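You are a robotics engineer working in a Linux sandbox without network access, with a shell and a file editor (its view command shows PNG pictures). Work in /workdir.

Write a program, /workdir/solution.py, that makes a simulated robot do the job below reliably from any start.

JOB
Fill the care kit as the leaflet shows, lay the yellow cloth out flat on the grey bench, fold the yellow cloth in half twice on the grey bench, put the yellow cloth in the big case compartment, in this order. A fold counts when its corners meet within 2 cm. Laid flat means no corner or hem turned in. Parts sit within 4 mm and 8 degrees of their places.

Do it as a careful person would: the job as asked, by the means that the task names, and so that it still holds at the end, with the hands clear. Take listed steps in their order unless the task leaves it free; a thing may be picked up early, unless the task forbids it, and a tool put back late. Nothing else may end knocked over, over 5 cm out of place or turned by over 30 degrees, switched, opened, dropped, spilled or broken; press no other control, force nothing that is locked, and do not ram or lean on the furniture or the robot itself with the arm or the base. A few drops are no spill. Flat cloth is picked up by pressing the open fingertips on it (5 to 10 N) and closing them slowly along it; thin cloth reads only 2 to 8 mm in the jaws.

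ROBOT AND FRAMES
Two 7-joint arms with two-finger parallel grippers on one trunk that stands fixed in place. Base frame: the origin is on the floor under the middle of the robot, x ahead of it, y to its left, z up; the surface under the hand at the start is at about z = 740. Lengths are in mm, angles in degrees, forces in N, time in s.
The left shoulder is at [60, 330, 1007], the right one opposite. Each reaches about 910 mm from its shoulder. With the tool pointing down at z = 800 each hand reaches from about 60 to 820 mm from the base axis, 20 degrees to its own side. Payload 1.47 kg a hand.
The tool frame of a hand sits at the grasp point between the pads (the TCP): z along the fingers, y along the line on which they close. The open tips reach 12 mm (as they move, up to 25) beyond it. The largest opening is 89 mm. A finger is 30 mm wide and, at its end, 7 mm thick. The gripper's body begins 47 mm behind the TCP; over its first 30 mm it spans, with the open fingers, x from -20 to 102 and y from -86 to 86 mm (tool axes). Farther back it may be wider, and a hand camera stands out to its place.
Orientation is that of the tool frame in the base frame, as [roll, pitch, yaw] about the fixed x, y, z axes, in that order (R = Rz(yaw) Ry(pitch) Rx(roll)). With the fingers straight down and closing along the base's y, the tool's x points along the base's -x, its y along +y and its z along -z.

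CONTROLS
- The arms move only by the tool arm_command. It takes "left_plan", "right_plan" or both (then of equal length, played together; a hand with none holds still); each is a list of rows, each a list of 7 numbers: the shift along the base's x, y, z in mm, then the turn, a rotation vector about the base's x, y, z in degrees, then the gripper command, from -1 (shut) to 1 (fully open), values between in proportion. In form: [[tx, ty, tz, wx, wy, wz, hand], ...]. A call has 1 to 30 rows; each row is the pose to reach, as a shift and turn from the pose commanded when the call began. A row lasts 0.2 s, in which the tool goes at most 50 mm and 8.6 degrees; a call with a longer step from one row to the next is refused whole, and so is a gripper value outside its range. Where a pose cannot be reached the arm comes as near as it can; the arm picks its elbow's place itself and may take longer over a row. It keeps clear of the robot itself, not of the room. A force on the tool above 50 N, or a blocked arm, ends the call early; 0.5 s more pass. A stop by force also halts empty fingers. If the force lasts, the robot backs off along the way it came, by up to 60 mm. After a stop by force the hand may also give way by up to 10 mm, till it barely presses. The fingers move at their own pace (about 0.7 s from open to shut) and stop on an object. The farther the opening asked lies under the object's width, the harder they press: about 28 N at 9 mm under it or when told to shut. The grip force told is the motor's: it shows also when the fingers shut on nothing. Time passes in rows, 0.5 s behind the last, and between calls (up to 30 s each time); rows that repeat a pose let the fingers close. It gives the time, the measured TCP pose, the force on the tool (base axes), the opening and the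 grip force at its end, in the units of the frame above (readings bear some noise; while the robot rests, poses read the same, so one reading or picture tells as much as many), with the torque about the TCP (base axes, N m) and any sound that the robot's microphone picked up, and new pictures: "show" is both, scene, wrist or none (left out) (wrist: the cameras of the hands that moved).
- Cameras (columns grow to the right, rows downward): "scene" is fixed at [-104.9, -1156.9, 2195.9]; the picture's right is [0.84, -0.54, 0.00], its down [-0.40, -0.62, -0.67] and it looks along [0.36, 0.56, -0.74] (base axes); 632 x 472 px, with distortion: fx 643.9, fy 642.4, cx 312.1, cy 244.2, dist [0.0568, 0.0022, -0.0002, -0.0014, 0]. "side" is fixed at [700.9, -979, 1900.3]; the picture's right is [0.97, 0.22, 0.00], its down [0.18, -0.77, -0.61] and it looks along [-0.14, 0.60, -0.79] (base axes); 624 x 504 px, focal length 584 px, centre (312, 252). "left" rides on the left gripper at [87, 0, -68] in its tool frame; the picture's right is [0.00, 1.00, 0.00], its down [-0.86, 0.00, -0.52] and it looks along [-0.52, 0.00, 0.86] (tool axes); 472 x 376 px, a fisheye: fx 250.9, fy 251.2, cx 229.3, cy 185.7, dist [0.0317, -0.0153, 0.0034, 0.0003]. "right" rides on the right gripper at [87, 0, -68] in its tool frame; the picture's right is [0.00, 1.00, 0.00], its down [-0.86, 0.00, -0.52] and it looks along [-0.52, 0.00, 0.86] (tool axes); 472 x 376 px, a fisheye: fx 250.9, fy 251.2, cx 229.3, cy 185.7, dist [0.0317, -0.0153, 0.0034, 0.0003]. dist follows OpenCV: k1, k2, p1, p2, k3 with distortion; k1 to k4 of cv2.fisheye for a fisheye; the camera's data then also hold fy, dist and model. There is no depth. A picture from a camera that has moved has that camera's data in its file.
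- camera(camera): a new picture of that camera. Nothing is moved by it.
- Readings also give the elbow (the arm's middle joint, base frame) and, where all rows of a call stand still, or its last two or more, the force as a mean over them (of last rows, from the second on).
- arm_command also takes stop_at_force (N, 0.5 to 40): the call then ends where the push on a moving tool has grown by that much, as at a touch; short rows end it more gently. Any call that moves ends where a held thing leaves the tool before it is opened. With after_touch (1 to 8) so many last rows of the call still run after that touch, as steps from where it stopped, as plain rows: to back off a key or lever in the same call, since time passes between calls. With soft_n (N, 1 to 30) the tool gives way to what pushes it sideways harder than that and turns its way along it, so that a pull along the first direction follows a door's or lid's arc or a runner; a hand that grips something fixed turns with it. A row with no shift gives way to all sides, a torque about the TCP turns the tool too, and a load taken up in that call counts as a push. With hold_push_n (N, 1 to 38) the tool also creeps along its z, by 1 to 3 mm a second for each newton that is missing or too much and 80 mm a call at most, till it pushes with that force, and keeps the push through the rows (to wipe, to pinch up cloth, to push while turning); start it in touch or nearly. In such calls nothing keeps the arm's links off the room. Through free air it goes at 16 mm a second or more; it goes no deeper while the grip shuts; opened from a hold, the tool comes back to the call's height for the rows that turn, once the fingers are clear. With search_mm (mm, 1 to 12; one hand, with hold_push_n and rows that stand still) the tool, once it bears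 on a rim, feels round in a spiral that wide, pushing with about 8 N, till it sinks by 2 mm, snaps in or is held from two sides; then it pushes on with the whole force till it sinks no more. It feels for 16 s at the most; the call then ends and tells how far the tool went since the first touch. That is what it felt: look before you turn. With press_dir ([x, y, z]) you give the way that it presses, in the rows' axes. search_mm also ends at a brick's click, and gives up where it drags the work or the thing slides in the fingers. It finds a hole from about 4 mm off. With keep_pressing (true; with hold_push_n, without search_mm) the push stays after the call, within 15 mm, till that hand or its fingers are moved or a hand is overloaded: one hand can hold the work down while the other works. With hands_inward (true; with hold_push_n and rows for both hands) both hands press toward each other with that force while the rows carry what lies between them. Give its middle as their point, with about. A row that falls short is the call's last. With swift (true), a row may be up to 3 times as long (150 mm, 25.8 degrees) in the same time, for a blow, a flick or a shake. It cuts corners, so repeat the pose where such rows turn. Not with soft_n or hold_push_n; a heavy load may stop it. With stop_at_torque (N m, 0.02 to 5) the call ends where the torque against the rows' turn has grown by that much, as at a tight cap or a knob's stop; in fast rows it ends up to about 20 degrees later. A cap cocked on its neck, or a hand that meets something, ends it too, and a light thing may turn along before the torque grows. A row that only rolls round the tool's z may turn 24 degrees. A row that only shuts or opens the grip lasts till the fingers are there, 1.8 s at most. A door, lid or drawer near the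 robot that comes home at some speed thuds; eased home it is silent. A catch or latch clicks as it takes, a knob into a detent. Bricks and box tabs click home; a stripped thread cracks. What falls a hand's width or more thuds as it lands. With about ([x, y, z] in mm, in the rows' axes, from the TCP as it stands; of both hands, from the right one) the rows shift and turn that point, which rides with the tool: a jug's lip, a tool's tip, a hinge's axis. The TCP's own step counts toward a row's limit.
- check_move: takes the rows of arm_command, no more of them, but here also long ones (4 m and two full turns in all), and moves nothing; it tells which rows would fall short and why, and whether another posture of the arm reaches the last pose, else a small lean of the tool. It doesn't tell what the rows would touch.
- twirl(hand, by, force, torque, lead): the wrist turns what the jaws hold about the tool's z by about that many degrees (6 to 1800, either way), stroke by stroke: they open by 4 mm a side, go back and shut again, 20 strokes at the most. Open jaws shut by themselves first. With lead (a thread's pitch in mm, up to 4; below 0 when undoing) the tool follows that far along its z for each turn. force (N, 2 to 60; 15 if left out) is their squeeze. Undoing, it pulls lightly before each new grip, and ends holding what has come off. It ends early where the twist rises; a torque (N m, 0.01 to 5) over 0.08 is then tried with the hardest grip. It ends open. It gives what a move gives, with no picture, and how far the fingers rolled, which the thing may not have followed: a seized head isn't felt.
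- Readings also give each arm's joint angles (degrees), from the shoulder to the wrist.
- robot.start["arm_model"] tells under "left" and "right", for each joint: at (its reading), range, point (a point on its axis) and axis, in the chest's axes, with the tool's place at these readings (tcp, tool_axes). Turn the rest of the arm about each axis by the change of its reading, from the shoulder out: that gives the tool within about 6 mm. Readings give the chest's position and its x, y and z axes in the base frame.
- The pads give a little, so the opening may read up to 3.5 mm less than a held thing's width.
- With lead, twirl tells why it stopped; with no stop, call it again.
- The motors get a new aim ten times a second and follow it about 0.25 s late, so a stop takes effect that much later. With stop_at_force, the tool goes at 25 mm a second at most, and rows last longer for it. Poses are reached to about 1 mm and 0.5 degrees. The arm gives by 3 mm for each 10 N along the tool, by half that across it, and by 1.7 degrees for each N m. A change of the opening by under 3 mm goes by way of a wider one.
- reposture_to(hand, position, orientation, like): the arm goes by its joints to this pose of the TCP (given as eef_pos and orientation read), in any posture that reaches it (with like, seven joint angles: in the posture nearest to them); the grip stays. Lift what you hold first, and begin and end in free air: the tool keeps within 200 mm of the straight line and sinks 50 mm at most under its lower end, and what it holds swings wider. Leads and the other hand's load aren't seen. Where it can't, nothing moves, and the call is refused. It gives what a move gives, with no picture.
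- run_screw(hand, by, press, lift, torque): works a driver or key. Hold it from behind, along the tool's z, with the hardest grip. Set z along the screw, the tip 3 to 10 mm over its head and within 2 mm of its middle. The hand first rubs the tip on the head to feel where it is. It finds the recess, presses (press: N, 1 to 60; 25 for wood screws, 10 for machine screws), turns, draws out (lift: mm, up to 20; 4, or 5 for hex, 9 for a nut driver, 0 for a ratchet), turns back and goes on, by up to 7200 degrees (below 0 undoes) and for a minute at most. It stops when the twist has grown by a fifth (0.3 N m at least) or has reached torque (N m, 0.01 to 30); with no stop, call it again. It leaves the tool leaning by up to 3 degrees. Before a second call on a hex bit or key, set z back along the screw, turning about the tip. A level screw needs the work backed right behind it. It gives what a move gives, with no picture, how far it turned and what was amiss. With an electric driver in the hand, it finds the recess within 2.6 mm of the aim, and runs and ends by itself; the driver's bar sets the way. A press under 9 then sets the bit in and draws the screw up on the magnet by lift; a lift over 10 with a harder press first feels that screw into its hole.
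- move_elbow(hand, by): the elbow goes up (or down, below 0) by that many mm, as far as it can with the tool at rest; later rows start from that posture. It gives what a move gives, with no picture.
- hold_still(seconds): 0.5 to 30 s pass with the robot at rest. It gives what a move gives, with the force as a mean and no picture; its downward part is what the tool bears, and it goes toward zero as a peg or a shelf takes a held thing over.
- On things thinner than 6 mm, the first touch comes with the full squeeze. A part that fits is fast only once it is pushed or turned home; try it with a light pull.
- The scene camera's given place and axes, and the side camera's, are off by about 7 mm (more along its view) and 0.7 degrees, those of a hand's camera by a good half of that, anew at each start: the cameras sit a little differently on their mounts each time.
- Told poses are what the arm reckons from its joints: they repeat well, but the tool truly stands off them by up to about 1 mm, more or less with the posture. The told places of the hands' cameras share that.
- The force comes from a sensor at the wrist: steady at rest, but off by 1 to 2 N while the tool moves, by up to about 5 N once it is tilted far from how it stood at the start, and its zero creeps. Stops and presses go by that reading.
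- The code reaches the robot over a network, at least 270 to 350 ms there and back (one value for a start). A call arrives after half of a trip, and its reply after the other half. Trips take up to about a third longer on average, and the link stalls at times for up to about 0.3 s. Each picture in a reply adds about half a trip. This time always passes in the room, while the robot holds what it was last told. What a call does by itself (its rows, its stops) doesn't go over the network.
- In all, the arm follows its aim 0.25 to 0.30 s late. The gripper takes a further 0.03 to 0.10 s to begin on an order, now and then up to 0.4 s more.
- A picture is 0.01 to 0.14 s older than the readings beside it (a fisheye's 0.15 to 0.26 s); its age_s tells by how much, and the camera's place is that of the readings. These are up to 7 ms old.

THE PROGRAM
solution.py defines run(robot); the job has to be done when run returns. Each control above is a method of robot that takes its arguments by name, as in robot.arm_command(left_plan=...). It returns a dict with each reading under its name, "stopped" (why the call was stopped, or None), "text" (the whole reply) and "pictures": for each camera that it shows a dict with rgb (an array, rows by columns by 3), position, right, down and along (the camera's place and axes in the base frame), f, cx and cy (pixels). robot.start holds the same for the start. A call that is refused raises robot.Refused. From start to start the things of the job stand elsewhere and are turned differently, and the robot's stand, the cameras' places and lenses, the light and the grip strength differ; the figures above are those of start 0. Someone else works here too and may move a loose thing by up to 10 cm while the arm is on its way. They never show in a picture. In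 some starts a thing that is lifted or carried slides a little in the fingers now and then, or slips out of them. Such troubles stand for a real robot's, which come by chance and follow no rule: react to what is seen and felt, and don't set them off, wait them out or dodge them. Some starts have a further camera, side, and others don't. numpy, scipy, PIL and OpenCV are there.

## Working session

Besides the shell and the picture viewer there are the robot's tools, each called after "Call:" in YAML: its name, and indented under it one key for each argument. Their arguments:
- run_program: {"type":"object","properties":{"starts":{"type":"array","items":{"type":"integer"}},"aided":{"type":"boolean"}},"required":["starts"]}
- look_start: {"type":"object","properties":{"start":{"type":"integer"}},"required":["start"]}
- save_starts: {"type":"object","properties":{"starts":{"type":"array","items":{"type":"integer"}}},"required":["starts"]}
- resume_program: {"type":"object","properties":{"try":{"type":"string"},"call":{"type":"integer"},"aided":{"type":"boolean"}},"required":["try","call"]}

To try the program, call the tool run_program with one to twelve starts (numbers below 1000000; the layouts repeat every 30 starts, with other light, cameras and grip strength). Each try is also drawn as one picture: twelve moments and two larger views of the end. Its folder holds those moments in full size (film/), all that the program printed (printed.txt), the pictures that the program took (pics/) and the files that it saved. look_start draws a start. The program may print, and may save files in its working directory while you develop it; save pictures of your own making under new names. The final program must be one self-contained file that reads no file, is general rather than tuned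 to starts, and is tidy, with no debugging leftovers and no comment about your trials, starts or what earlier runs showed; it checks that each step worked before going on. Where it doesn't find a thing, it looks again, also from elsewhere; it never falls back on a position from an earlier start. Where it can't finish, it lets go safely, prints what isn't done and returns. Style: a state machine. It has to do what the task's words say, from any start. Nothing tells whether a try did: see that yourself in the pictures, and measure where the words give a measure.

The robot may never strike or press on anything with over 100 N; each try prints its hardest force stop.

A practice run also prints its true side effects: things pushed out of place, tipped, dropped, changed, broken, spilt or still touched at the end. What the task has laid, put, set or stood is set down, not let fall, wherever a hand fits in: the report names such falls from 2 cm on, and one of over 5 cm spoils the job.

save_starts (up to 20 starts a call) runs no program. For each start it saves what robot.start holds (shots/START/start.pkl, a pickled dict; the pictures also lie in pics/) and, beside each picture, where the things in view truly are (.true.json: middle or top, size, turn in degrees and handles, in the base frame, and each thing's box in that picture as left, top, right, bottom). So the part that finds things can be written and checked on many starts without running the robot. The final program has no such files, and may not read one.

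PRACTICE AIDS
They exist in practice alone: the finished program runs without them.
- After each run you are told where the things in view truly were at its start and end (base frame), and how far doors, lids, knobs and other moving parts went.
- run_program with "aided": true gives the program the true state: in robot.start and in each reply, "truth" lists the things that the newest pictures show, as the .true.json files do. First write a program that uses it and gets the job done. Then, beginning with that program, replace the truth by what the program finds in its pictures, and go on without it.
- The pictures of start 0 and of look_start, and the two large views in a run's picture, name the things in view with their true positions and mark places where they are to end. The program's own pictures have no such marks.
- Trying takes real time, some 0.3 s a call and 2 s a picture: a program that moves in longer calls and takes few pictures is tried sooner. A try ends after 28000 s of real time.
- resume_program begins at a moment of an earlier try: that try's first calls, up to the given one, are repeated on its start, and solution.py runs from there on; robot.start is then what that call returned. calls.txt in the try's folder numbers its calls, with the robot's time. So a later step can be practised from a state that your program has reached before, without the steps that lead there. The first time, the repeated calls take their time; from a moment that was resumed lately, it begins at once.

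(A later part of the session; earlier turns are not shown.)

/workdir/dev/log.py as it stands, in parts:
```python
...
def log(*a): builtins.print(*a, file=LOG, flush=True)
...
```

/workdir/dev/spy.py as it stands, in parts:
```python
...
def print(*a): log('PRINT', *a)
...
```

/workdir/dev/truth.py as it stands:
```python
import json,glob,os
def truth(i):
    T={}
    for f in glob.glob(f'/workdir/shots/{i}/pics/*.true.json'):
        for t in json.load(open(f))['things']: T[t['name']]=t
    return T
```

```bash
cd /workdir; cat src/d_things.py src/e_grips.py
```

```text
# -------------------------------------------------------------------- things

class Part:
    """A part of the kit: a profile turned about its z axis and drawn out along x by stretch to each side.
    The profile runs from the middle of the bottom to the middle of the top as (radius, z, colour up to there)."""

    def __init__(self, name, pocket, marks, profile, stretch=0.0):
        self.name, self.pocket, self.marks, self.stretch = name, vec(pocket), marks, stretch
        self.profile = np.array([point[:2] for point in profile], float)
        self.colours = np.array([point[2] for point in profile[1:]])
        self.alike_when_flipped = len(set(self.colours)) == 1
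        self.radius, self.half_height = self.profile.max(0)
        self.slopes = unit(np.diff(self.profile, axis=0) @ [[0, -1], [1, 0]])
        self.skin = self.skin_patches(self.radius / 3.5 + stretch / 20)
        self.shell = self.skin_patches(1.5)[0]
        self.rims = np.vstack([self.around(radius, z, 6.0)[0] for radius, z in self.profile[1:-1]])

    def around(self, radius, z, spacing):
        """Points round the part at one height, with their level outward directions."""
        count = max(int(2 * np.pi * radius / spacing), 4)
        outward = np.c_[toward((np.arange(count) + 0.5) * 360 / count).T, np.zeros(count)]
        middles = np.sign(outward[:, :1]) * [self.stretch, 0, 0]
        along = np.arange(spacing / 2 - self.stretch, self.stretch, spacing)[:, None] * [1, 0, 0]
        outward = np.vstack([outward, 0 * along + [0, 1, 0], 0 * along - [0, 1, 0]])
        return np.vstack([middles, along, along]) + outward * radius + UP * z, outward

    def skin_patches(self, spacing):
        """Places, normals times area, and colours of small patches that cover the part."""
        places, normals, colours = [], [], []
        for first, last, slope, colour in zip(self.profile, self.profile[1:], self.slopes, self.colours):
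            count = int(np.ceil(norm(last - first) / spacing))
            for radius, z in first + np.outer(np.arange(count) + 0.5, last - first) / count:
                points, outward = self.around(radius, z, spacing)
                area = norm(last - first) / count * (2 * np.pi * radius + 4 * self.stretch) / len(points)
                places.append(points)
                normals.append((outward * slope[0] + UP * slope[1]) * area)
                colours += [colour] * len(points)
        return np.vstack(places), np.vstack(normals), np.array(colours)

    def distance(self, points):
        """Roughly how far points, in the part's own axes, lie outside it."""
        out = np.hypot(np.maximum(abs(points[..., 0]) - self.stretch, 0), points[..., 1])
        radius, z = self.profile[1:-1].T
        return outside_by(np.stack([out - np.interp(points[..., 2], z, radius), abs(points[..., 2]) - self.half_height], -1))

    def contours(self, eye):
        """Points and directions of the lines that show from an eye (own axes): outlines and changes of colour."""
        points, tangents = [], []
        for k in range(1, len(self.profile) - 1):
            ring, outward = self.around(*self.profile[k], 3.0)
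            lower, upper = (np.sum((outward * s[0] + UP * s[1]) * (eye - ring), -1) > 0 for s in self.slopes[k - 1:k + 1])
            shows = (lower != upper) | (lower & (self.colours[k - 1] != self.colours[k]))
            points.append(ring[shows])
            tangents.append(np.cross(UP, outward[shows]))
        for first, last, slope in zip(self.profile, self.profile[1:], self.slopes):
            for radius, z in np.linspace(first, last, int(norm(last - first) / 3) + 2)[1:-1] if slope[0] > 0.5 else []:
                for side in (-1, 1):
                    middle = vec(np.sign(-side * eye[1]) * self.stretch, 0, z)
                    cosine = (radius - slope[1] / slope[0] * (eye[2] - z)) / norm(eye[:2] - middle[:2])
                    if abs(cosine) < 1:
                        outward = vec(toward(bearing(eye - middle) + side * np.degrees(np.arccos(cosine))), 0)
                        points.append([middle + outward * radius])
                        tangents.append([UP * slope[0] - outward * slope[1]])
        points, tangents = np.vstack(points), np.vstack(tangents)
        sight = points[:, None] + unit(eye - points)[:, None] * np.arange(1, 70, 2)[:, None]
        free = self.distance(sight).min(1) > -0.25
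        return points[free], tangents[free], np.zeros(free.sum())

    def seek(self, views, points, ground):
        """The pose near one of the points that best explains the views, and how far to trust it (0 to 1)."""
        patches, _, colours = self.skin
        stances = np.array([turn([0, 0, yaw]) @ turn([roll, 0, 0]) for yaw in range(0, 360, 20) for roll in (0, 0, 25, 55, 90, 90, 180)])
        scatter = np.random.default_rng(1).normal(size=(len(stances), 3)) * 4
        leads = []
        for mark in self.marks:
            middle = patches[colours == mark].mean(0)
            for spot in colour_spots(views, mark, points, 6):
                seeing = [view for view in views if sample(view.clear, view.project(spot)) > 0]
                places = spot - stances @ middle + scatter
                if len(seeing) > 1:
                    leads.append((self.rest_and_rate(places, stances, seeing, ground).max(), places, middle, seeing))
        best = (None, 0.0)
        for _, places, middle, seeing in sorted(leads, key=lambda lead: -lead[0])[:3]:
            rough = evolve(lambda *poses: self.rest_and_rate(*poses, seeing, ground), places, stances, 5, 14)
            for start, bonus in [(rough, 1.0)] + [(level, 1.05) for level in self.levelled(rough, middle, ground)]:
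                pose, share = fit_to_edges(self, start, seeing, near(start, 3, 6))
                best = max(best, (pose, bonus * self.trust(pose, seeing, share)), key=lambda found: found[1])
            if best[1] > 0.55:
                break
        return best

    def trust(self, pose, views, share):
        """The share of contours found, lessened where too little of the part shows in its colours."""
        places, normals, colours = self.skin
        matched, in_sight = 0.0, 1.0
        for view, colour in product(views, set(colours)):
            points = pose(places[colours == colour])
            area = np.sum(normals[colours == colour] @ pose.axes.T * unit(view.pose().place - points), 1).clip(0)
            area *= COLOURS[colour][3] * sample(view.clear, view.project(points))
            matched += area @ (sample(view.evidence(colour), view.project(points)) > 0)
            in_sight += area.sum()
        return share * min(matched / in_sight / 0.25, 1)

    def rest_and_rate(self, places, axes, views, ground):
        """Lowers or raises the places till the part rests on the ground, and rates its colours there."""
        places[:, 2] -= self.height_over(ground, places, axes)
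        return colour_match(self, places, axes, views)

    def height_over(self, ground, places, axes):
        points = self.rims @ axes.transpose(0, 2, 1) + places[:, None]
        return ground.clearance(points).min(1)

    def levelled(self, pose, kept, ground):
        """Poses near this one in which the part stands or lies level, with its own point kept staying in place."""
        axis = pose.axes[:, 2]
        for level in (UP * np.sign(axis[2]), unit(axis * [1, 1, 0])):
            if angle_between(axis, level) < 65:
                axes = swing(axis, level) @ pose.axes
                place = pose(kept) - axes @ kept
                yield Pose(place - UP * self.height_over(ground, place[None], axes[None]), axes)

    def settled(self, pose, ground):
        """The pose made exactly level, if it nearly is and the ground under it lets it be so."""
        if self.alike_when_flipped and self.tilt(pose) > 90:
            pose = pose @ Pose(axes=turn([180, 0, 0]))
        quarter = min((0, 90, 180), key=lambda tilt: abs(tilt - self.tilt(pose)))
        up = {0: UP, 180: -UP, 90: unit(pose.axes[2] * [1 - bool(self.stretch), 1, 0])}[quarter]
        level = Pose(pose.place, swing(pose.axes @ up, UP) @ pose.axes)
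        level = level.raised(-self.height_over(ground, level.place[None], level.axes[None])[0])
        below = level(self.skin[0][self.skin[0] @ up < (self.skin[0] @ up).min() + 1.5])
        borne = np.mean(ground.clearance(below) < 2.5)
        return level if angle_between(pose.axes @ up, UP) < 9 and borne > 0.6 else pose

    def resting_doubt(self, pose):
        """Doubt for fit_to_edges about a part that was seen at rest before."""
        level = abs(pose.axes[2]).max() > 0.9999 or abs(pose.axes[2, 2]) < 0.001
        return near(pose, [3, 3, 0.2], [0.2, 0.2, 4]) if level else near(pose, [2, 2, 1], 4)

    def squeezed(self, held):
        """Its pose in tool axes once the pads have turned it square to them and pushed it to their middle."""
        across = held.axes[1] * [not self.stretch, 1, bool(self.stretch)]
        across = across * (abs(across) == abs(across).max()) if self.stretch else across
        return Pose(held.place * [1, 0, 1], swing(unit(held.axes @ across), [0, 1, 0]) @ held.axes)

    def tilt(self, pose):
        return angle_between(pose.axes[:, 2], UP)

    def seat(self):
        """Its pose in the case when it is in its pocket."""
        return Pose(vec(self.pocket[:2], Case.POCKET_FLOOR + self.half_height))


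def near(known, shift, tilt, axes=np.eye(3)):
    """Doubt for fit_to_edges: a pose lies about that far from the known one, along and about these axes."""
    return lambda pose: vec((pose.place - known.place) @ axes / shift, turn_vector(pose.axes @ known.axes.T) @ axes / tilt)


def outside_by(excess):
    """The distance from a box-like solid, given by how much each of its bounds is exceeded."""
    return norm(np.maximum(excess, 0)) + np.minimum(excess.max(-1), 0)


# In the leaflet's order: name, pocket (x, y in the case, and radius), colours to look for, profile.
PARTS = [
    Part("wax tin", (-61.4, -126.3, 28.2), ["green", "gold"], [
        (0, -13, "gold"), (25, -13, "gold"), (26, -12, "gold"), (26.9, 11.4, "gold"), (25, 13, "gold"),
        (23.8, 13, "gold"), (0, 13, "green")]),
    Part("round sponge", (8.1, -129.3, 21.8), ["orange"], [
        (0, -15, "orange"), (18.4, -15, "orange"), (20.5, -12.9, "orange"), (20.5, 12.9, "orange"),
        (18.4, 15, "orange"), (0, 15, "orange")]),
    Part("oil bottle", (67.5, -129.4, 15.8), ["brown"], [
        (0, -38, "brown"), (13.3, -38, "brown"), (14.7, -36.5, "brown"), (14.7, -21.5, "brown"), (14.7, 8.3, "label"),
        (14.6, 12.6, "brown"), (7.7, 24, "brown"), (9.4, 24.5, "white"), (9.3, 38, "white"), (0, 38, "white")]),
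    Part("saddle brush", (-46.4, -65.8, 15.8), ["handle", "bristle"], [
        (0, -16.5, "bristle"), (12.8, -16.5, "bristle"), (13.6, -0.7, "bristle"), (14.6, -0.2, "handle"),
        (14.6, 14.6, "handle"), (12.8, 16.5, "handle"), (0, 16.5, "handle")], stretch=31.6),
    Part("grease tub", (30.9, -67.9, 18.8), ["blue"], [
        (0, -18, "white"), (16.3, -18, "white"), (17.2, -17, "white"), (17.2, 7.7, "white"), (17.5, 7.9, "blue"),
        (17.4, 18, "blue"), (0, 18, "blue")]),
    Part("paint bottle", (78.5, -71.9, 12.8), ["red"], [
        (0, -25, "black"), (10.4, -25, "black"), (11.7, -23.5, "black"), (11.7, -11.2, "black"), (11.7, 5.6, "label"),
        (11.6, 7.5, "black"), (9.8, 11.3, "black"), (10.2, 11.9, "red"), (10.1, 25, "red"), (0, 25, "red")]),
]


def rectangle(x0, x1, y0, y1, z, spacing):
    return np.array([[x, y, z] for x in np.arange(x0 + spacing / 2, x1, spacing) for y in np.arange(y0 + spacing / 2, y1, spacing)])


class Case:
    """The case; its own frame lies in the middle of its rim, with the foam on the -y side."""
    RIM_Z, FLOOR, POCKET_FLOOR, FOAM_END = BENCH_Z + 42, -25.0, -12.0, -40.0

    def __init__(self, filled=()):
        foam, floor = rectangle(-100, 100, -165, -40, 0, 14), rectangle(-100, 100, -40, 165, -12, 14)
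        for part in filled:
            foam = foam[part.distance(part.seat().own(foam)) > 2]
        places = np.vstack([foam, floor])
        self.skin = places, 0 * places + UP / len(places), np.array(["foam"] * len(foam) + ["wood"] * len(floor))
        self.open_pockets = []

    def seek(self, views, points, before):
        """The pose near one of the points that best explains the views, turned about as it was before, and its score."""
        best = (None, 0.0)
        for spot in colour_spots(views, "wood", points, 3):
            axes = turn(np.outer(np.linspace(-1, 1, 144), UP) * (30 if before else 180)) @ (before or Pose()).axes
            places = vec(spot[:2], self.RIM_Z) - axes @ [0, 60, 0] + np.random.default_rng(1).normal(size=(len(axes), 3)) * [25, 25, 0]
            pose = evolve(lambda *poses: colour_match(self, *poses, views), places, axes, [25, 25, 0], [0, 0, 12], 12)
            best = max(best, (pose, colour_match(self, pose.place[None], pose.axes[None], views)[0] / len(views)), key=lambda f: f[1])
            if best[1] > 0.45:
                break
        return best

    def contours(self, eye):
        """The foam's outline and the rims of the open pockets, each running so that the lighter side is on its right."""
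        z = self.FLOOR * (eye[1] > self.FOAM_END)
        sides = [((-95, -165, 0), (95, -165, 0)), ((100, -160, 0), (100, -45, 0)),
                 ((70, self.FOAM_END, z), (-70, self.FOAM_END, z)), ((-100, -45, 0), (-100, -160, 0))]
        points = [np.linspace(first, last, 30) for first, last in sides]
        tangents = [np.gradient(line, axis=0) for line in points]
        for part in self.open_pockets:
            ring, outward = part.around(part.pocket[2], 0, 5.0)
            points.append(ring + vec(part.pocket[:2], 0))
            tangents.append(np.cross(UP, outward))
        points = np.vstack(points)
        return points, unit(np.vstack(tangents)), np.ones(len(points))


class Leaflet:
    """The leaflet on its stand; its own frame lies in the middle of its lower edge, x pointing behind it."""
    HALF_WIDTH, DEPTH, HEIGHT = 210.0, 193.0, 265.0
    CORNERS = np.array([[0, -HALF_WIDTH, 0], [0, HALF_WIDTH, 0], [DEPTH, HALF_WIDTH, HEIGHT], [DEPTH, -HALF_WIDTH, HEIGHT]])

    def __init__(self):
        slope = unit([self.DEPTH, 0, self.HEIGHT])
        along, upward = np.linspace(-200, 200, 30)[:, None] * [0, 1, 0], np.linspace(10, 150, 10)[:, None] * slope
        side = vec(0, self.HALF_WIDTH, 0)
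        paper, bench = ([along + slope * off] + [upward + sign * (side - [0, off, 0]) for sign in (1, -1)] for off in (3, -3))
        paper += [rows + slope * 9 for rows in paper[:1]] + [along + slope * up for up in (40, 80, 120, 160)]
        bench += [along - [off, 0, 0] for off in (9, 20)]
        paper, bench = np.vstack(paper), np.vstack(bench)
        places = np.vstack([paper, bench])
        self.skin = places, 0 * places + UP, np.array(["paper"] * len(paper) + ["bench"] * len(bench))

    def seek(self, views, guess):
        scatter = np.random.default_rng(1).uniform(-1, 1, (2, 500, 3))
        pose = evolve(lambda *poses: colour_match(self, *poses, views), guess.place + scatter[0] * [70, 90, 0],
                      turn(scatter[1] * [0, 0, 20]) @ guess.axes, [12, 25, 0], [0, 0, 4], 12)
        return pose, colour_match(self, pose.place[None], pose.axes[None], views)[0] / len(self.skin[0])


class Ground:
    """A map of how high things stand on the bench."""
    CORNER, CELL = np.array([50.0, -950.0]), 2.0

    def __init__(self, heights=None):
        self.heights = np.full((550, 900), BENCH_Z, np.float32) if heights is None else heights

    def with_block(self, pose, low, high, top):
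        """Adds a block over a rectangle of a level frame; top gives its height there from its x."""
        cells = np.moveaxis(np.indices(self.heights.shape), 0, -1) * self.CELL + self.CORNER
        own = (cells - pose.place[:2]) @ pose.axes[:2, :2]
        inside = ((own >= low) & (own <= high)).all(-1)
        return Ground(np.where(inside, np.maximum(pose.place[2] + top(own[..., 0]), self.heights), self.heights).astype(np.float32))

    def with_points(self, points):
        heights = self.heights.copy()
        cells = np.clip(np.round((points[:, :2] - self.CORNER) / self.CELL).astype(int), 0, np.array(heights.shape) - 1)
        np.maximum.at(heights, tuple(cells.T), points[:, 2])
        return Ground(heights)

    def widened(self, by):
        size = 2 * int(by / self.CELL) + 1
        return Ground(cv2.dilate(self.heights, cv2.getStructuringElement(cv2.MORPH_ELLIPSE, (size, size))))

    def clearance(self, points):
        return points[..., 2] - sample(self.heights, ((points[..., :2] - self.CORNER) / self.CELL)[..., ::-1], BENCH_Z)


def furnished(board, case, leaflet):
    """The ground with the work board, the case and the leaflet on it."""
    ground = Ground().with_block(board, (-185, -185), (185, 185), lambda x: 0)
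    ground = ground.with_block(case, (-106, -171), (106, 171), lambda x: np.where(abs(x) > 100, 0, Case.FLOOR))
    for near, far in ((-171, Case.FOAM_END), (165, 171)):
        ground = ground.with_block(case, (-106, near), (106, far), lambda x: 0)
    return ground.with_block(leaflet, (-8, -Leaflet.HALF_WIDTH), (Leaflet.DEPTH, Leaflet.HALF_WIDTH),
                             lambda x: (x + 8) * Leaflet.HEIGHT / Leaflet.DEPTH)


# --------------------------------------------------------------------- grips

END_GRIP = 28.0


def hand_points(*openings):
    """Points all over a hand at these openings, in its tool axes: those of the fingers, and the others."""
    fingers = surface([box for opening in openings for box in hand_boxes(opening)[:4]], 8)
    return fingers, surface(hand_boxes(max(openings))[4:], 22)


def gap_between(one, one_opening, other, other_opening):
    """How far apart two hands are at these poses."""
    points = other.own(one(np.vstack(hand_points(one_opening))))[:, None]
    low, high = hand_boxes(other_opening).transpose(1, 0, 2)
    return outside_by(np.maximum(low - points, points - high)).min()


class Room:
    """Tells where a hand fits in among the things on the bench, and where its arm reaches."""

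    def __init__(self, ground, model):
        self.ground, self.model = ground, model
        self.tight, self.snug, self.wide = (ground.widened(by) for by in (2, 6, 12))

    def cost(self, places, axes, openings, steepest):
        """What speaks against each of many tool poses; infinite where one is impossible."""
        tilt = angle_between(axes[:, :, 2], -UP)
        wrist = places - 247 * axes[:, :, 2] - self.model.shoulder
        twist = abs(wrap(bearing(-axes[:, :, 0].T) - bearing(wrist.T)))
        cost = 2.5 * (tilt / steepest) ** 2 + np.maximum(norm(wrist) - 660, 0) / 30 + np.maximum(70 - twist, 0) / 60
        outward = np.sum(axes[:, :2, 2] * unit(wrist[:, :2]), -1)
        cost += 4 * np.maximum(outward - 0.45, 0)
        cost[(tilt > steepest + 0.5) | (norm(wrist) > 715) | (outward > 0.72)] = np.inf
        left = np.isfinite(cost)
        fingers, others = (points @ axes[left].transpose(0, 2, 1) + places[left, None] for points in hand_points(*openings))
        on_the_way = others - 45 * axes[left, None, :, 2]
        for ground, points, least, penalty in ((self.tight, fingers, 1.0, np.inf), (self.snug, fingers, 1.0, 1.0),
                                               (self.wide, fingers, 1.0, 0.3), (self.wide, fingers, 3.0, 0.3),
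                                               (self.snug, others, 4.0, np.inf), (self.wide, others, 10.0, 0.7),
                                               (self.snug, on_the_way, 4.0, np.inf)):
            cost[left] += np.where(ground.clearance(points).min(1, initial=np.inf) < least, penalty, 0)
        return cost

    def reaches(self, pose):
        """Whether the arm can take that pose, with its links clear of everything."""
        links = self.model.links(*pose)
        return links is not None and self.wide.clearance(links[:, None] + 50 * np.vstack([np.eye(3), -np.eye(3)])).min() > 10


def grips_on(part, side=1):
    """Ways to hold a part across its width, from its top's side (1) or its bottom's (-1):
    the tool's pose in the part's frame, and what speaks against it."""
    radii, heights = part.profile[1:-1].T
    widest = [z for z in np.arange(heights[0], heights[-1]) if np.interp(z, heights, radii) > part.radius - 1.2]
    tip, grips = tip_reach(2 * part.radius), []
    for pitch, rise, depth, slide in product(range(-90, 91, 15), (4, 14, 19, 28), (1, 8), (0, -22, 22) if part.stretch else (0,)):
        axes = turn([0, pitch, 0]) @ down(0)
        fingertips = vec(slide + depth * axes[0, 2], 0, rise + 15 * abs(axes[0, 2]) - part.half_height)
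        grip = Pose(axes=np.diag([1, side, side])) @ Pose(fingertips - tip * axes[:, 2], axes)
        line = grip.own([[slide, 0, z] for z in widest])
        contact = np.sum((abs(line[:, 0]) < 15) & (line[:, 2] < tip) & (line[:, 2] > tip - 35))
        if contact >= 8 and grip.own(part.rims)[:, 2].min() > -41 and (pitch or depth == 1):
            grips.append((grip, max(20 - contact, 0) / 10 + abs(slide) / 30 + (pitch != 0) * (8 - depth) / 14))
    return grips


def end_grips_on(part, rolls):
    """Ways to hold a long part near one end, from the sides that these turns about its length bring up."""
    grips = []
    for roll, askew, pitch, slide in product(rolls, (0, -14, 14), (0, 15, 30), (-END_GRIP, END_GRIP)):
        axes = turn([roll + askew, 0, 0]) @ turn([0, pitch * np.sign(slide), 0]) @ down(0)
        grips.append((Pose(vec(slide, 0, 0) - 21 * axes[:, 2], axes), pitch / 30 + abs(askew) / 6))
    return grips


def width_in(part, grip):
    return np.ptp(grip.own(part.rims)[:, 1])


def turned_ways(part, pose):
    """The poses that cannot be told from this one, as the part is round or alike at both ends."""
    if not part.stretch:
        pose = pose @ level_pose(0, 0, 0, bearing(pose.axes[2]))
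    return [pose @ level_pose(0, 0, 0, spin) for spin in range(0, 360, 180 if part.stretch else 15)]


def backed_off(pose, height):
    """The pose from which a hand comes in along its fingers, with its TCP at least at that height."""
    return pose @ Pose([0, 0, min((height - pose.place[2]) / pose.axes[2, 2], -65)])


@dataclass
class Move:
    """A plan to take a part from where it is to a goal."""
    part: Part
    grip: Pose
    opening: float
    start: Pose
    goal: Pose


def plan_move(part, grips, pose, goals, room, steepest):
    """The best Move of a part to any of the goals, with the tool leaning there by no more than steepest;
    None if there is none."""
    if not goals:
        return None
    starts, width = turned_ways(part, pose), width_in(part, grips[0][0])
    openings = (width + 14, width + 7)

    def costs(poses, opening, limit):
        places = np.stack([pose([grip.place for grip, _ in grips]) for pose in poses], 1).reshape(-1, 3)
        axes = np.stack([pose.axes @ [grip.axes for grip, _ in grips] for pose in poses], 1).reshape(-1, 3, 3)
        return room.cost(places, axes, (opening, width), limit).reshape(len(grips), -1)

    taking = np.stack([costs(starts, openings[0], 48), costs(starts, openings[1], 48) + 1], -1)
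    if np.isinf(taking).all():
        return None
    leaving = costs(goals, openings[1], steepest) + np.c_[[cost for _, cost in grips]]
    for _ in range(120):
        k = np.argmin(taking.min((1, 2)) + leaving.min(1))
        (start, opening), goal = divmod(np.argmin(taking[k]), 2), np.argmin(leaving[k])
        take, leave = starts[start] @ grips[k][0], goals[goal] @ grips[k][0]
        if not np.isfinite(taking[k, start, opening] + leaving[k, goal]):
            break
        alike = [np.allclose(grip.axes, grips[k][0].axes) for grip, _ in grips]
        if not (room.reaches(take) and room.reaches(backed_off(take, HOVER_Z))):
            taking[alike, start] = np.inf
        elif not (room.reaches(leave) and room.reaches(leave.raised(70))):
            leaving[alike, goal] = np.inf
        else:
            return Move(part, grips[k][0], openings[opening], starts[start], goals[goal])
    return None
```

```bash
cd /workdir; cat dev/story.py dev/mock3.py dev/mock2.py dev/sub.py; cat > dev/t13.py <<'E'
import re,glob,sys
for d in sorted(glob.glob('runs/04[3-7]_start*')):
    try: L=open(d+'/log.txt').read().split('\n')
    except: continue
    seq=[]
    for i,l in enumerate(L):
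        m=re.search(r'> see_cloth f0 cover ([\d.]+) whole \w+ len \[(.*?)\] rag ([\d.]+) clip ([\d.]+)',l)
        if m: seq.append(('see',float(m[1]),min(map(int,m[2].split(','))),float(m[3]),float(m[4])))
        elif l.startswith('STATE') and l.split()[1] in('smooth_cloth','lay_out','fetch_corner','fold_once'): seq.append((l.split()[1],))
    for a,b,c in zip(seq,seq[1:],seq[2:]):
        if a[0]=='see' and b[0]=='smooth_cloth' and c[0]=='see' and a[2]>300 and (a[3]>=6.5 or a[4]>=7.5): print(d[5:],a[1:],'->',c[1:])
E
python dev/t13.py
```

```text
import sys, re, glob
for d in sorted(glob.glob(f'/workdir/runs/{sys.argv[1]}*')):
    out = []; clock = 0
    for l in open(d + '/log.txt'):
        if m := re.search(r'\[([\d.]+) r', l): clock = m.group(1)
        if m := re.match(r'STATE (fetch|lay_out|smooth|fold_once|slide|fold_again|turn_p|carry|gather|unfold|hang|pull|check_case)', l): out.append(m.group(1)[:6].upper())
        elif m := re.match(r'\s+TRUE ([\d.]+).*GAPS (.*?) ?cpu', l): out.append(m.group(1) + (f'<{m.group(2)}>' if m.group(2).strip() else ''))
        elif l.startswith('VAR'): out.append('(' + ','.join(l.split()[1:]) + ')')
        elif l.startswith('PRINT'): out.append('!' + ('missL' if 'left hand did not' in l else 'missR' if 'right hand did not' in l else 'lost' if 'left the tool' in l else l[6:].split(': ')[-1][:30].strip()))
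    print(d.split('start')[1], f'[{clock}]', ' '.join(out))
"""Kinematic stand-in for the cloth states"""
exec(open('/workdir/dev/mock2.py').read().split('for i in map')[0].replace('or 2 * JOB[0].move.part.radius', 'or 2.0'))
SHAPE = [None]; ClothStates.peek = lambda s, k: None
def fake(poly, eye):
    o = Outline.__new__(Outline); poly = np.array(poly, float)
    if cv2.contourArea(np.float32(poly), True) < 0: poly = poly[::-1]
    o.points = ndimage.gaussian_filter1d(np.vstack([np.linspace(a, b, int(norm(b - a)), endpoint=False) for a, b in zip(poly, np.roll(poly, -1, 0))]), 2, axis=0, mode='wrap')
    o.seen = np.ones(len(o.points), bool); o.eye = eye; o.z = 742; o.shading = lambda *a: 0.03; o.area = cv2.contourArea(np.float32(poly)); return o
ClothWorker.outline = lambda s, v, z: fake(SHAPE[0], v.hand_pose([87, 0, -68]))
rect = lambda m, a, b: [vec(m) + vec(x * a, y * b) / 2 for x, y in ((-1, -1), (1, -1), (1, 1), (-1, 1))]
def hook(name, shape):
    f = getattr(ClothStates, name)
    def g(s):
        r = f(s); SHAPE[0] = shape(s); return r
    g.__name__ = name; setattr(ClothStates, name, g)
def fetched(s):
    P = np.array(SHAPE[0]); k = np.argmin(norm(P - s.plan[0].place[:2])); p = s.arms.place('left')[:2]
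    P[k] = p + 20 * unit(p - P.mean(0)); return P
hook('fetch_corner', fetched); hook('lay_out', lambda s: rect(s.zone, 300, 290)); hook('smooth_cloth', lambda s: rect(s.goal, 312, 312 if len(s.covers) > 1 else 295))
hook('fold_once', lambda s: rect(s.goal, 156, 312)); hook('slide_strip', lambda s: rect(s.goal, 156, 312)); hook('fold_again', lambda s: rect(s.goal, 156, 156)); hook('turn_packet', lambda s: rect(s.goal, 156, 156))
for arg in sys.argv[1:]:
    i, *d = map(int, arg.split(',')); d = vec(d or [0, 0])
    LOG = open(f'/tmp/mock_log{i}.txt', 'w'); T = truth(i); b = T['big case compartment']['top']; C = level_pose(b[0] + d[0], b[1] - 63 + d[1], 782, 0)
    c = np.array(T['yellow cloth']['own_corners'], float)[:, :2] + d; n = unit(left_of(c[3] - c[2]))
    SHAPE[0] = [c[2], (c[2] + c[3]) / 2 + n * 70, c[3], (c[3] + c[0]) / 2 + [15, 25], c[0], c[0] + [-15, 20], c[0] + [-10, 45], c[0] + [10, 60], (c[0] + c[2]) / 2 + [30, 10]]
    Case.seek = lambda *a: (C, 1.0); L = Pose(*FOUND[i]['leaflet']) if i in FOUND and not d.any() else C @ Pose([320, 30, -42]); Leaflet.seek = lambda *a: (L, 1.0)
    Part.seek = lambda s, *a: (C @ s.seat(), 1.0)
    bench_end = lambda v, start, out: start[0] - C.place[0] + 153 if out[0] else C.place[1] + 845 - start[1]
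    m = Mock(i); t = time.time(); _print = lambda *a: None; run(m); LOG.close()
    lines = open(f'/tmp/mock_log{i}.txt').read().split('\n')
    sys.stdout.write(f'{arg} {C.place[:2].round()} rows {m.rows} cpu {time.time()-t:.0f} ' + ' | '.join(l[6:90] if 'CRASH' not in l else '\n'.join(lines[k:k+24]) for k, l in enumerate(lines) if 'PRINT' in l) + ' ' + ' '.join(l[6:12] for l in lines if l.startswith(('STATE fe', 'STATE lay', 'STATE sm'))) + ' ' + ''.join(l[l.index('zone'):][:17] for l in lines if 'zone' in l)[:17] + '\n'); sys.stdout.flush()
"""Kinematic stand-in for the kit states: python3 dev/mock2.py START..."""
import pickle, sys, os, numpy as np
sys.path.insert(0, '/workdir/dev'); os.chdir('/tmp')
from truth import truth
src = open('/workdir/solution.py').read(); exec(src)
FOUND = pickle.load(open('/workdir/dev/found.pkl', 'rb'))
class Mock:
    class Refused(Exception): pass
    def __init__(s, i):
        s.start = pickle.load(open(f'/workdir/shots/{i}/start.pkl', 'rb'))
        s.r = {k: v for k, v in s.start.items() if k not in ('pictures', 'arm_model')}
        s.m = {h: ArmModel(s.start, h) for h in HANDS}; s.rows = 0
    def reply(s, text=''): return dict(s.r, stopped=None, text=text, pictures={})
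    def put(s, h, p, R, q):
        s.r[h + '_eef_pos'] = [round(float(x), 1) for x in p]; s.r[h + '_orientation'] = list(Rotation.from_matrix(R).as_euler('xyz', degrees=True)); s.r[h + '_joint angles'] = list(q)
    def arm_command(s, show=None, **k):
        text = ''
        for h in HANDS:
            if h + '_plan' not in k: continue
            rows = np.array(k[h + '_plan']); s.rows += len(rows) + 4
            assert 1 <= len(rows) <= 30 and np.linalg.norm(np.diff(np.vstack([np.zeros(7), rows])[:, :3], axis=0), axis=1).max() <= (150 if k.get('swift') else 50)
            p0 = np.array(s.r[h + '_eef_pos']); R0 = Rotation.from_euler('xyz', s.r[h + '_orientation'], degrees=True).as_matrix(); Rl = R0
            for row in rows:
                p, R = p0 + row[:3], turn(row[3:6]) @ R0; assert norm(turn_vector(R @ Rl.T)) < 8.6; Rl = R
                q = s.m[h].solve(p, R, np.array(s.r[h + '_joint angles']) * [1, 1, 0.7, 1, 1, 1, 1], 1)
                if q is None: text += f'{h} hand out of reach {p.round()} {yaw_and_lean(R)}'; break
                s.put(h, p, R, q); s.r[h + '_width'] = (row[6] + 1) * 44.4 or 2 * JOB[0].move.part.radius
        return s.reply(text)
    def reposture_to(s, hand, position, orientation, like):
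        s.put(hand, position, Rotation.from_euler('xyz', orientation, degrees=True).as_matrix(), like); return s.reply()
JOB = [None]
class V:
    def __init__(s, p): s.hand_pose = p
    def hide(s, p): pass
def _view(s, hand): JOB[0] = s; return V(s.arms.pose(hand))
Worker.view = _view; fit_to_edges = lambda t, p, *a, **k: (p, 1.0); Part.trust = lambda *a: 1.0
for i in map(int, sys.argv[1:]):
    LOG = open(f'/tmp/mock_log{i}.txt', 'w'); T = truth(i); b = T['big case compartment']['top']; C = level_pose(b[0], b[1] - 63, 782, 0)
    Case.seek = lambda *a: (C, 1.0)
    if i in FOUND: L = Pose(*FOUND[i]['leaflet']); W = {k: Pose(*v) for k, v in FOUND[i]['parts'].items()}
    else:
        L = C @ Pose([345, 0, -42]); W = {}
        for p in PARTS:
            t = T.get(p.name)
            W[p.name] = Pose(t['centre'], turn([0, 0, t['yaw']]) @ turn([0, t['tilt'], 0])) if t else C @ Pose([0, -400, -42 + p.half_height])
    Leaflet.seek = lambda *a: (L, 1.0); Part.seek = lambda s, *a: (W[s.name], 1.0)
    m = Mock(i); t = time.time(); _print = lambda *a: None; run(m); LOG.close()
    lines = open(f'/tmp/mock_log{i}.txt').read().split('\n')
    sys.stdout.write(f'{i} rows {m.rows} cpu {time.time()-t:.0f} ' + ' | '.join(l[6:90] if 'CRASH' not in l else '\n'.join(lines[k:k+20]) for k, l in enumerate(lines) if 'PRINT' in l) + ' ' + ' '.join(l[6:] for l in lines if l.startswith(('STATE set_', 'STATE hand'))) + '\n'); sys.stdout.flush()
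def sub(p, *pairs):
    p = '/workdir/' + p; s = open(p).read()
    for a, b in zip(pairs[::2], pairs[1::2]):
        assert a in s, (p, a)
        s = s.replace(a, b)
    open(p, 'w').write(s)
def between(p, a, b, new):
    p = '/workdir/' + p; s = open(p).read(); i = s.index(a); j = s.index(b, i) if b else len(s)
    open(p, 'w').write(s[:i] + new + s[j:])
045_start25 (0.96, 306, 18.8, 25.0) -> (0.95, 300, 18.7, 26.0)
045_start25 (0.94, 302, 19.7, 27.4) -> (0.95, 300, 20.5, 28.9)
045_start3 (0.97, 303, 8.5, 7.5) -> (0.96, 299, 6.4, 7.4)
045_start5 (0.97, 306, 8.6, 12.1) -> (0.97, 303, 9.4, 13.8)
045_start5 (0.97, 303, 9.4, 13.8) -> (0.97, 303, 9.6, 13.7)
045_start5 (0.97, 303, 9.6, 13.7) -> (0.97, 307, 9.4, 13.3)
045_start5 (0.97, 307, 9.4, 13.3) -> (0.97, 303, 10.4, 14.7)
045_start5 (0.97, 303, 10.4, 14.7) -> (0.97, 302, 10.2, 14.6)
046_start8 (0.97, 304, 14.9, 19.7) -> (0.92, 297, 13.2, 18.5)
```

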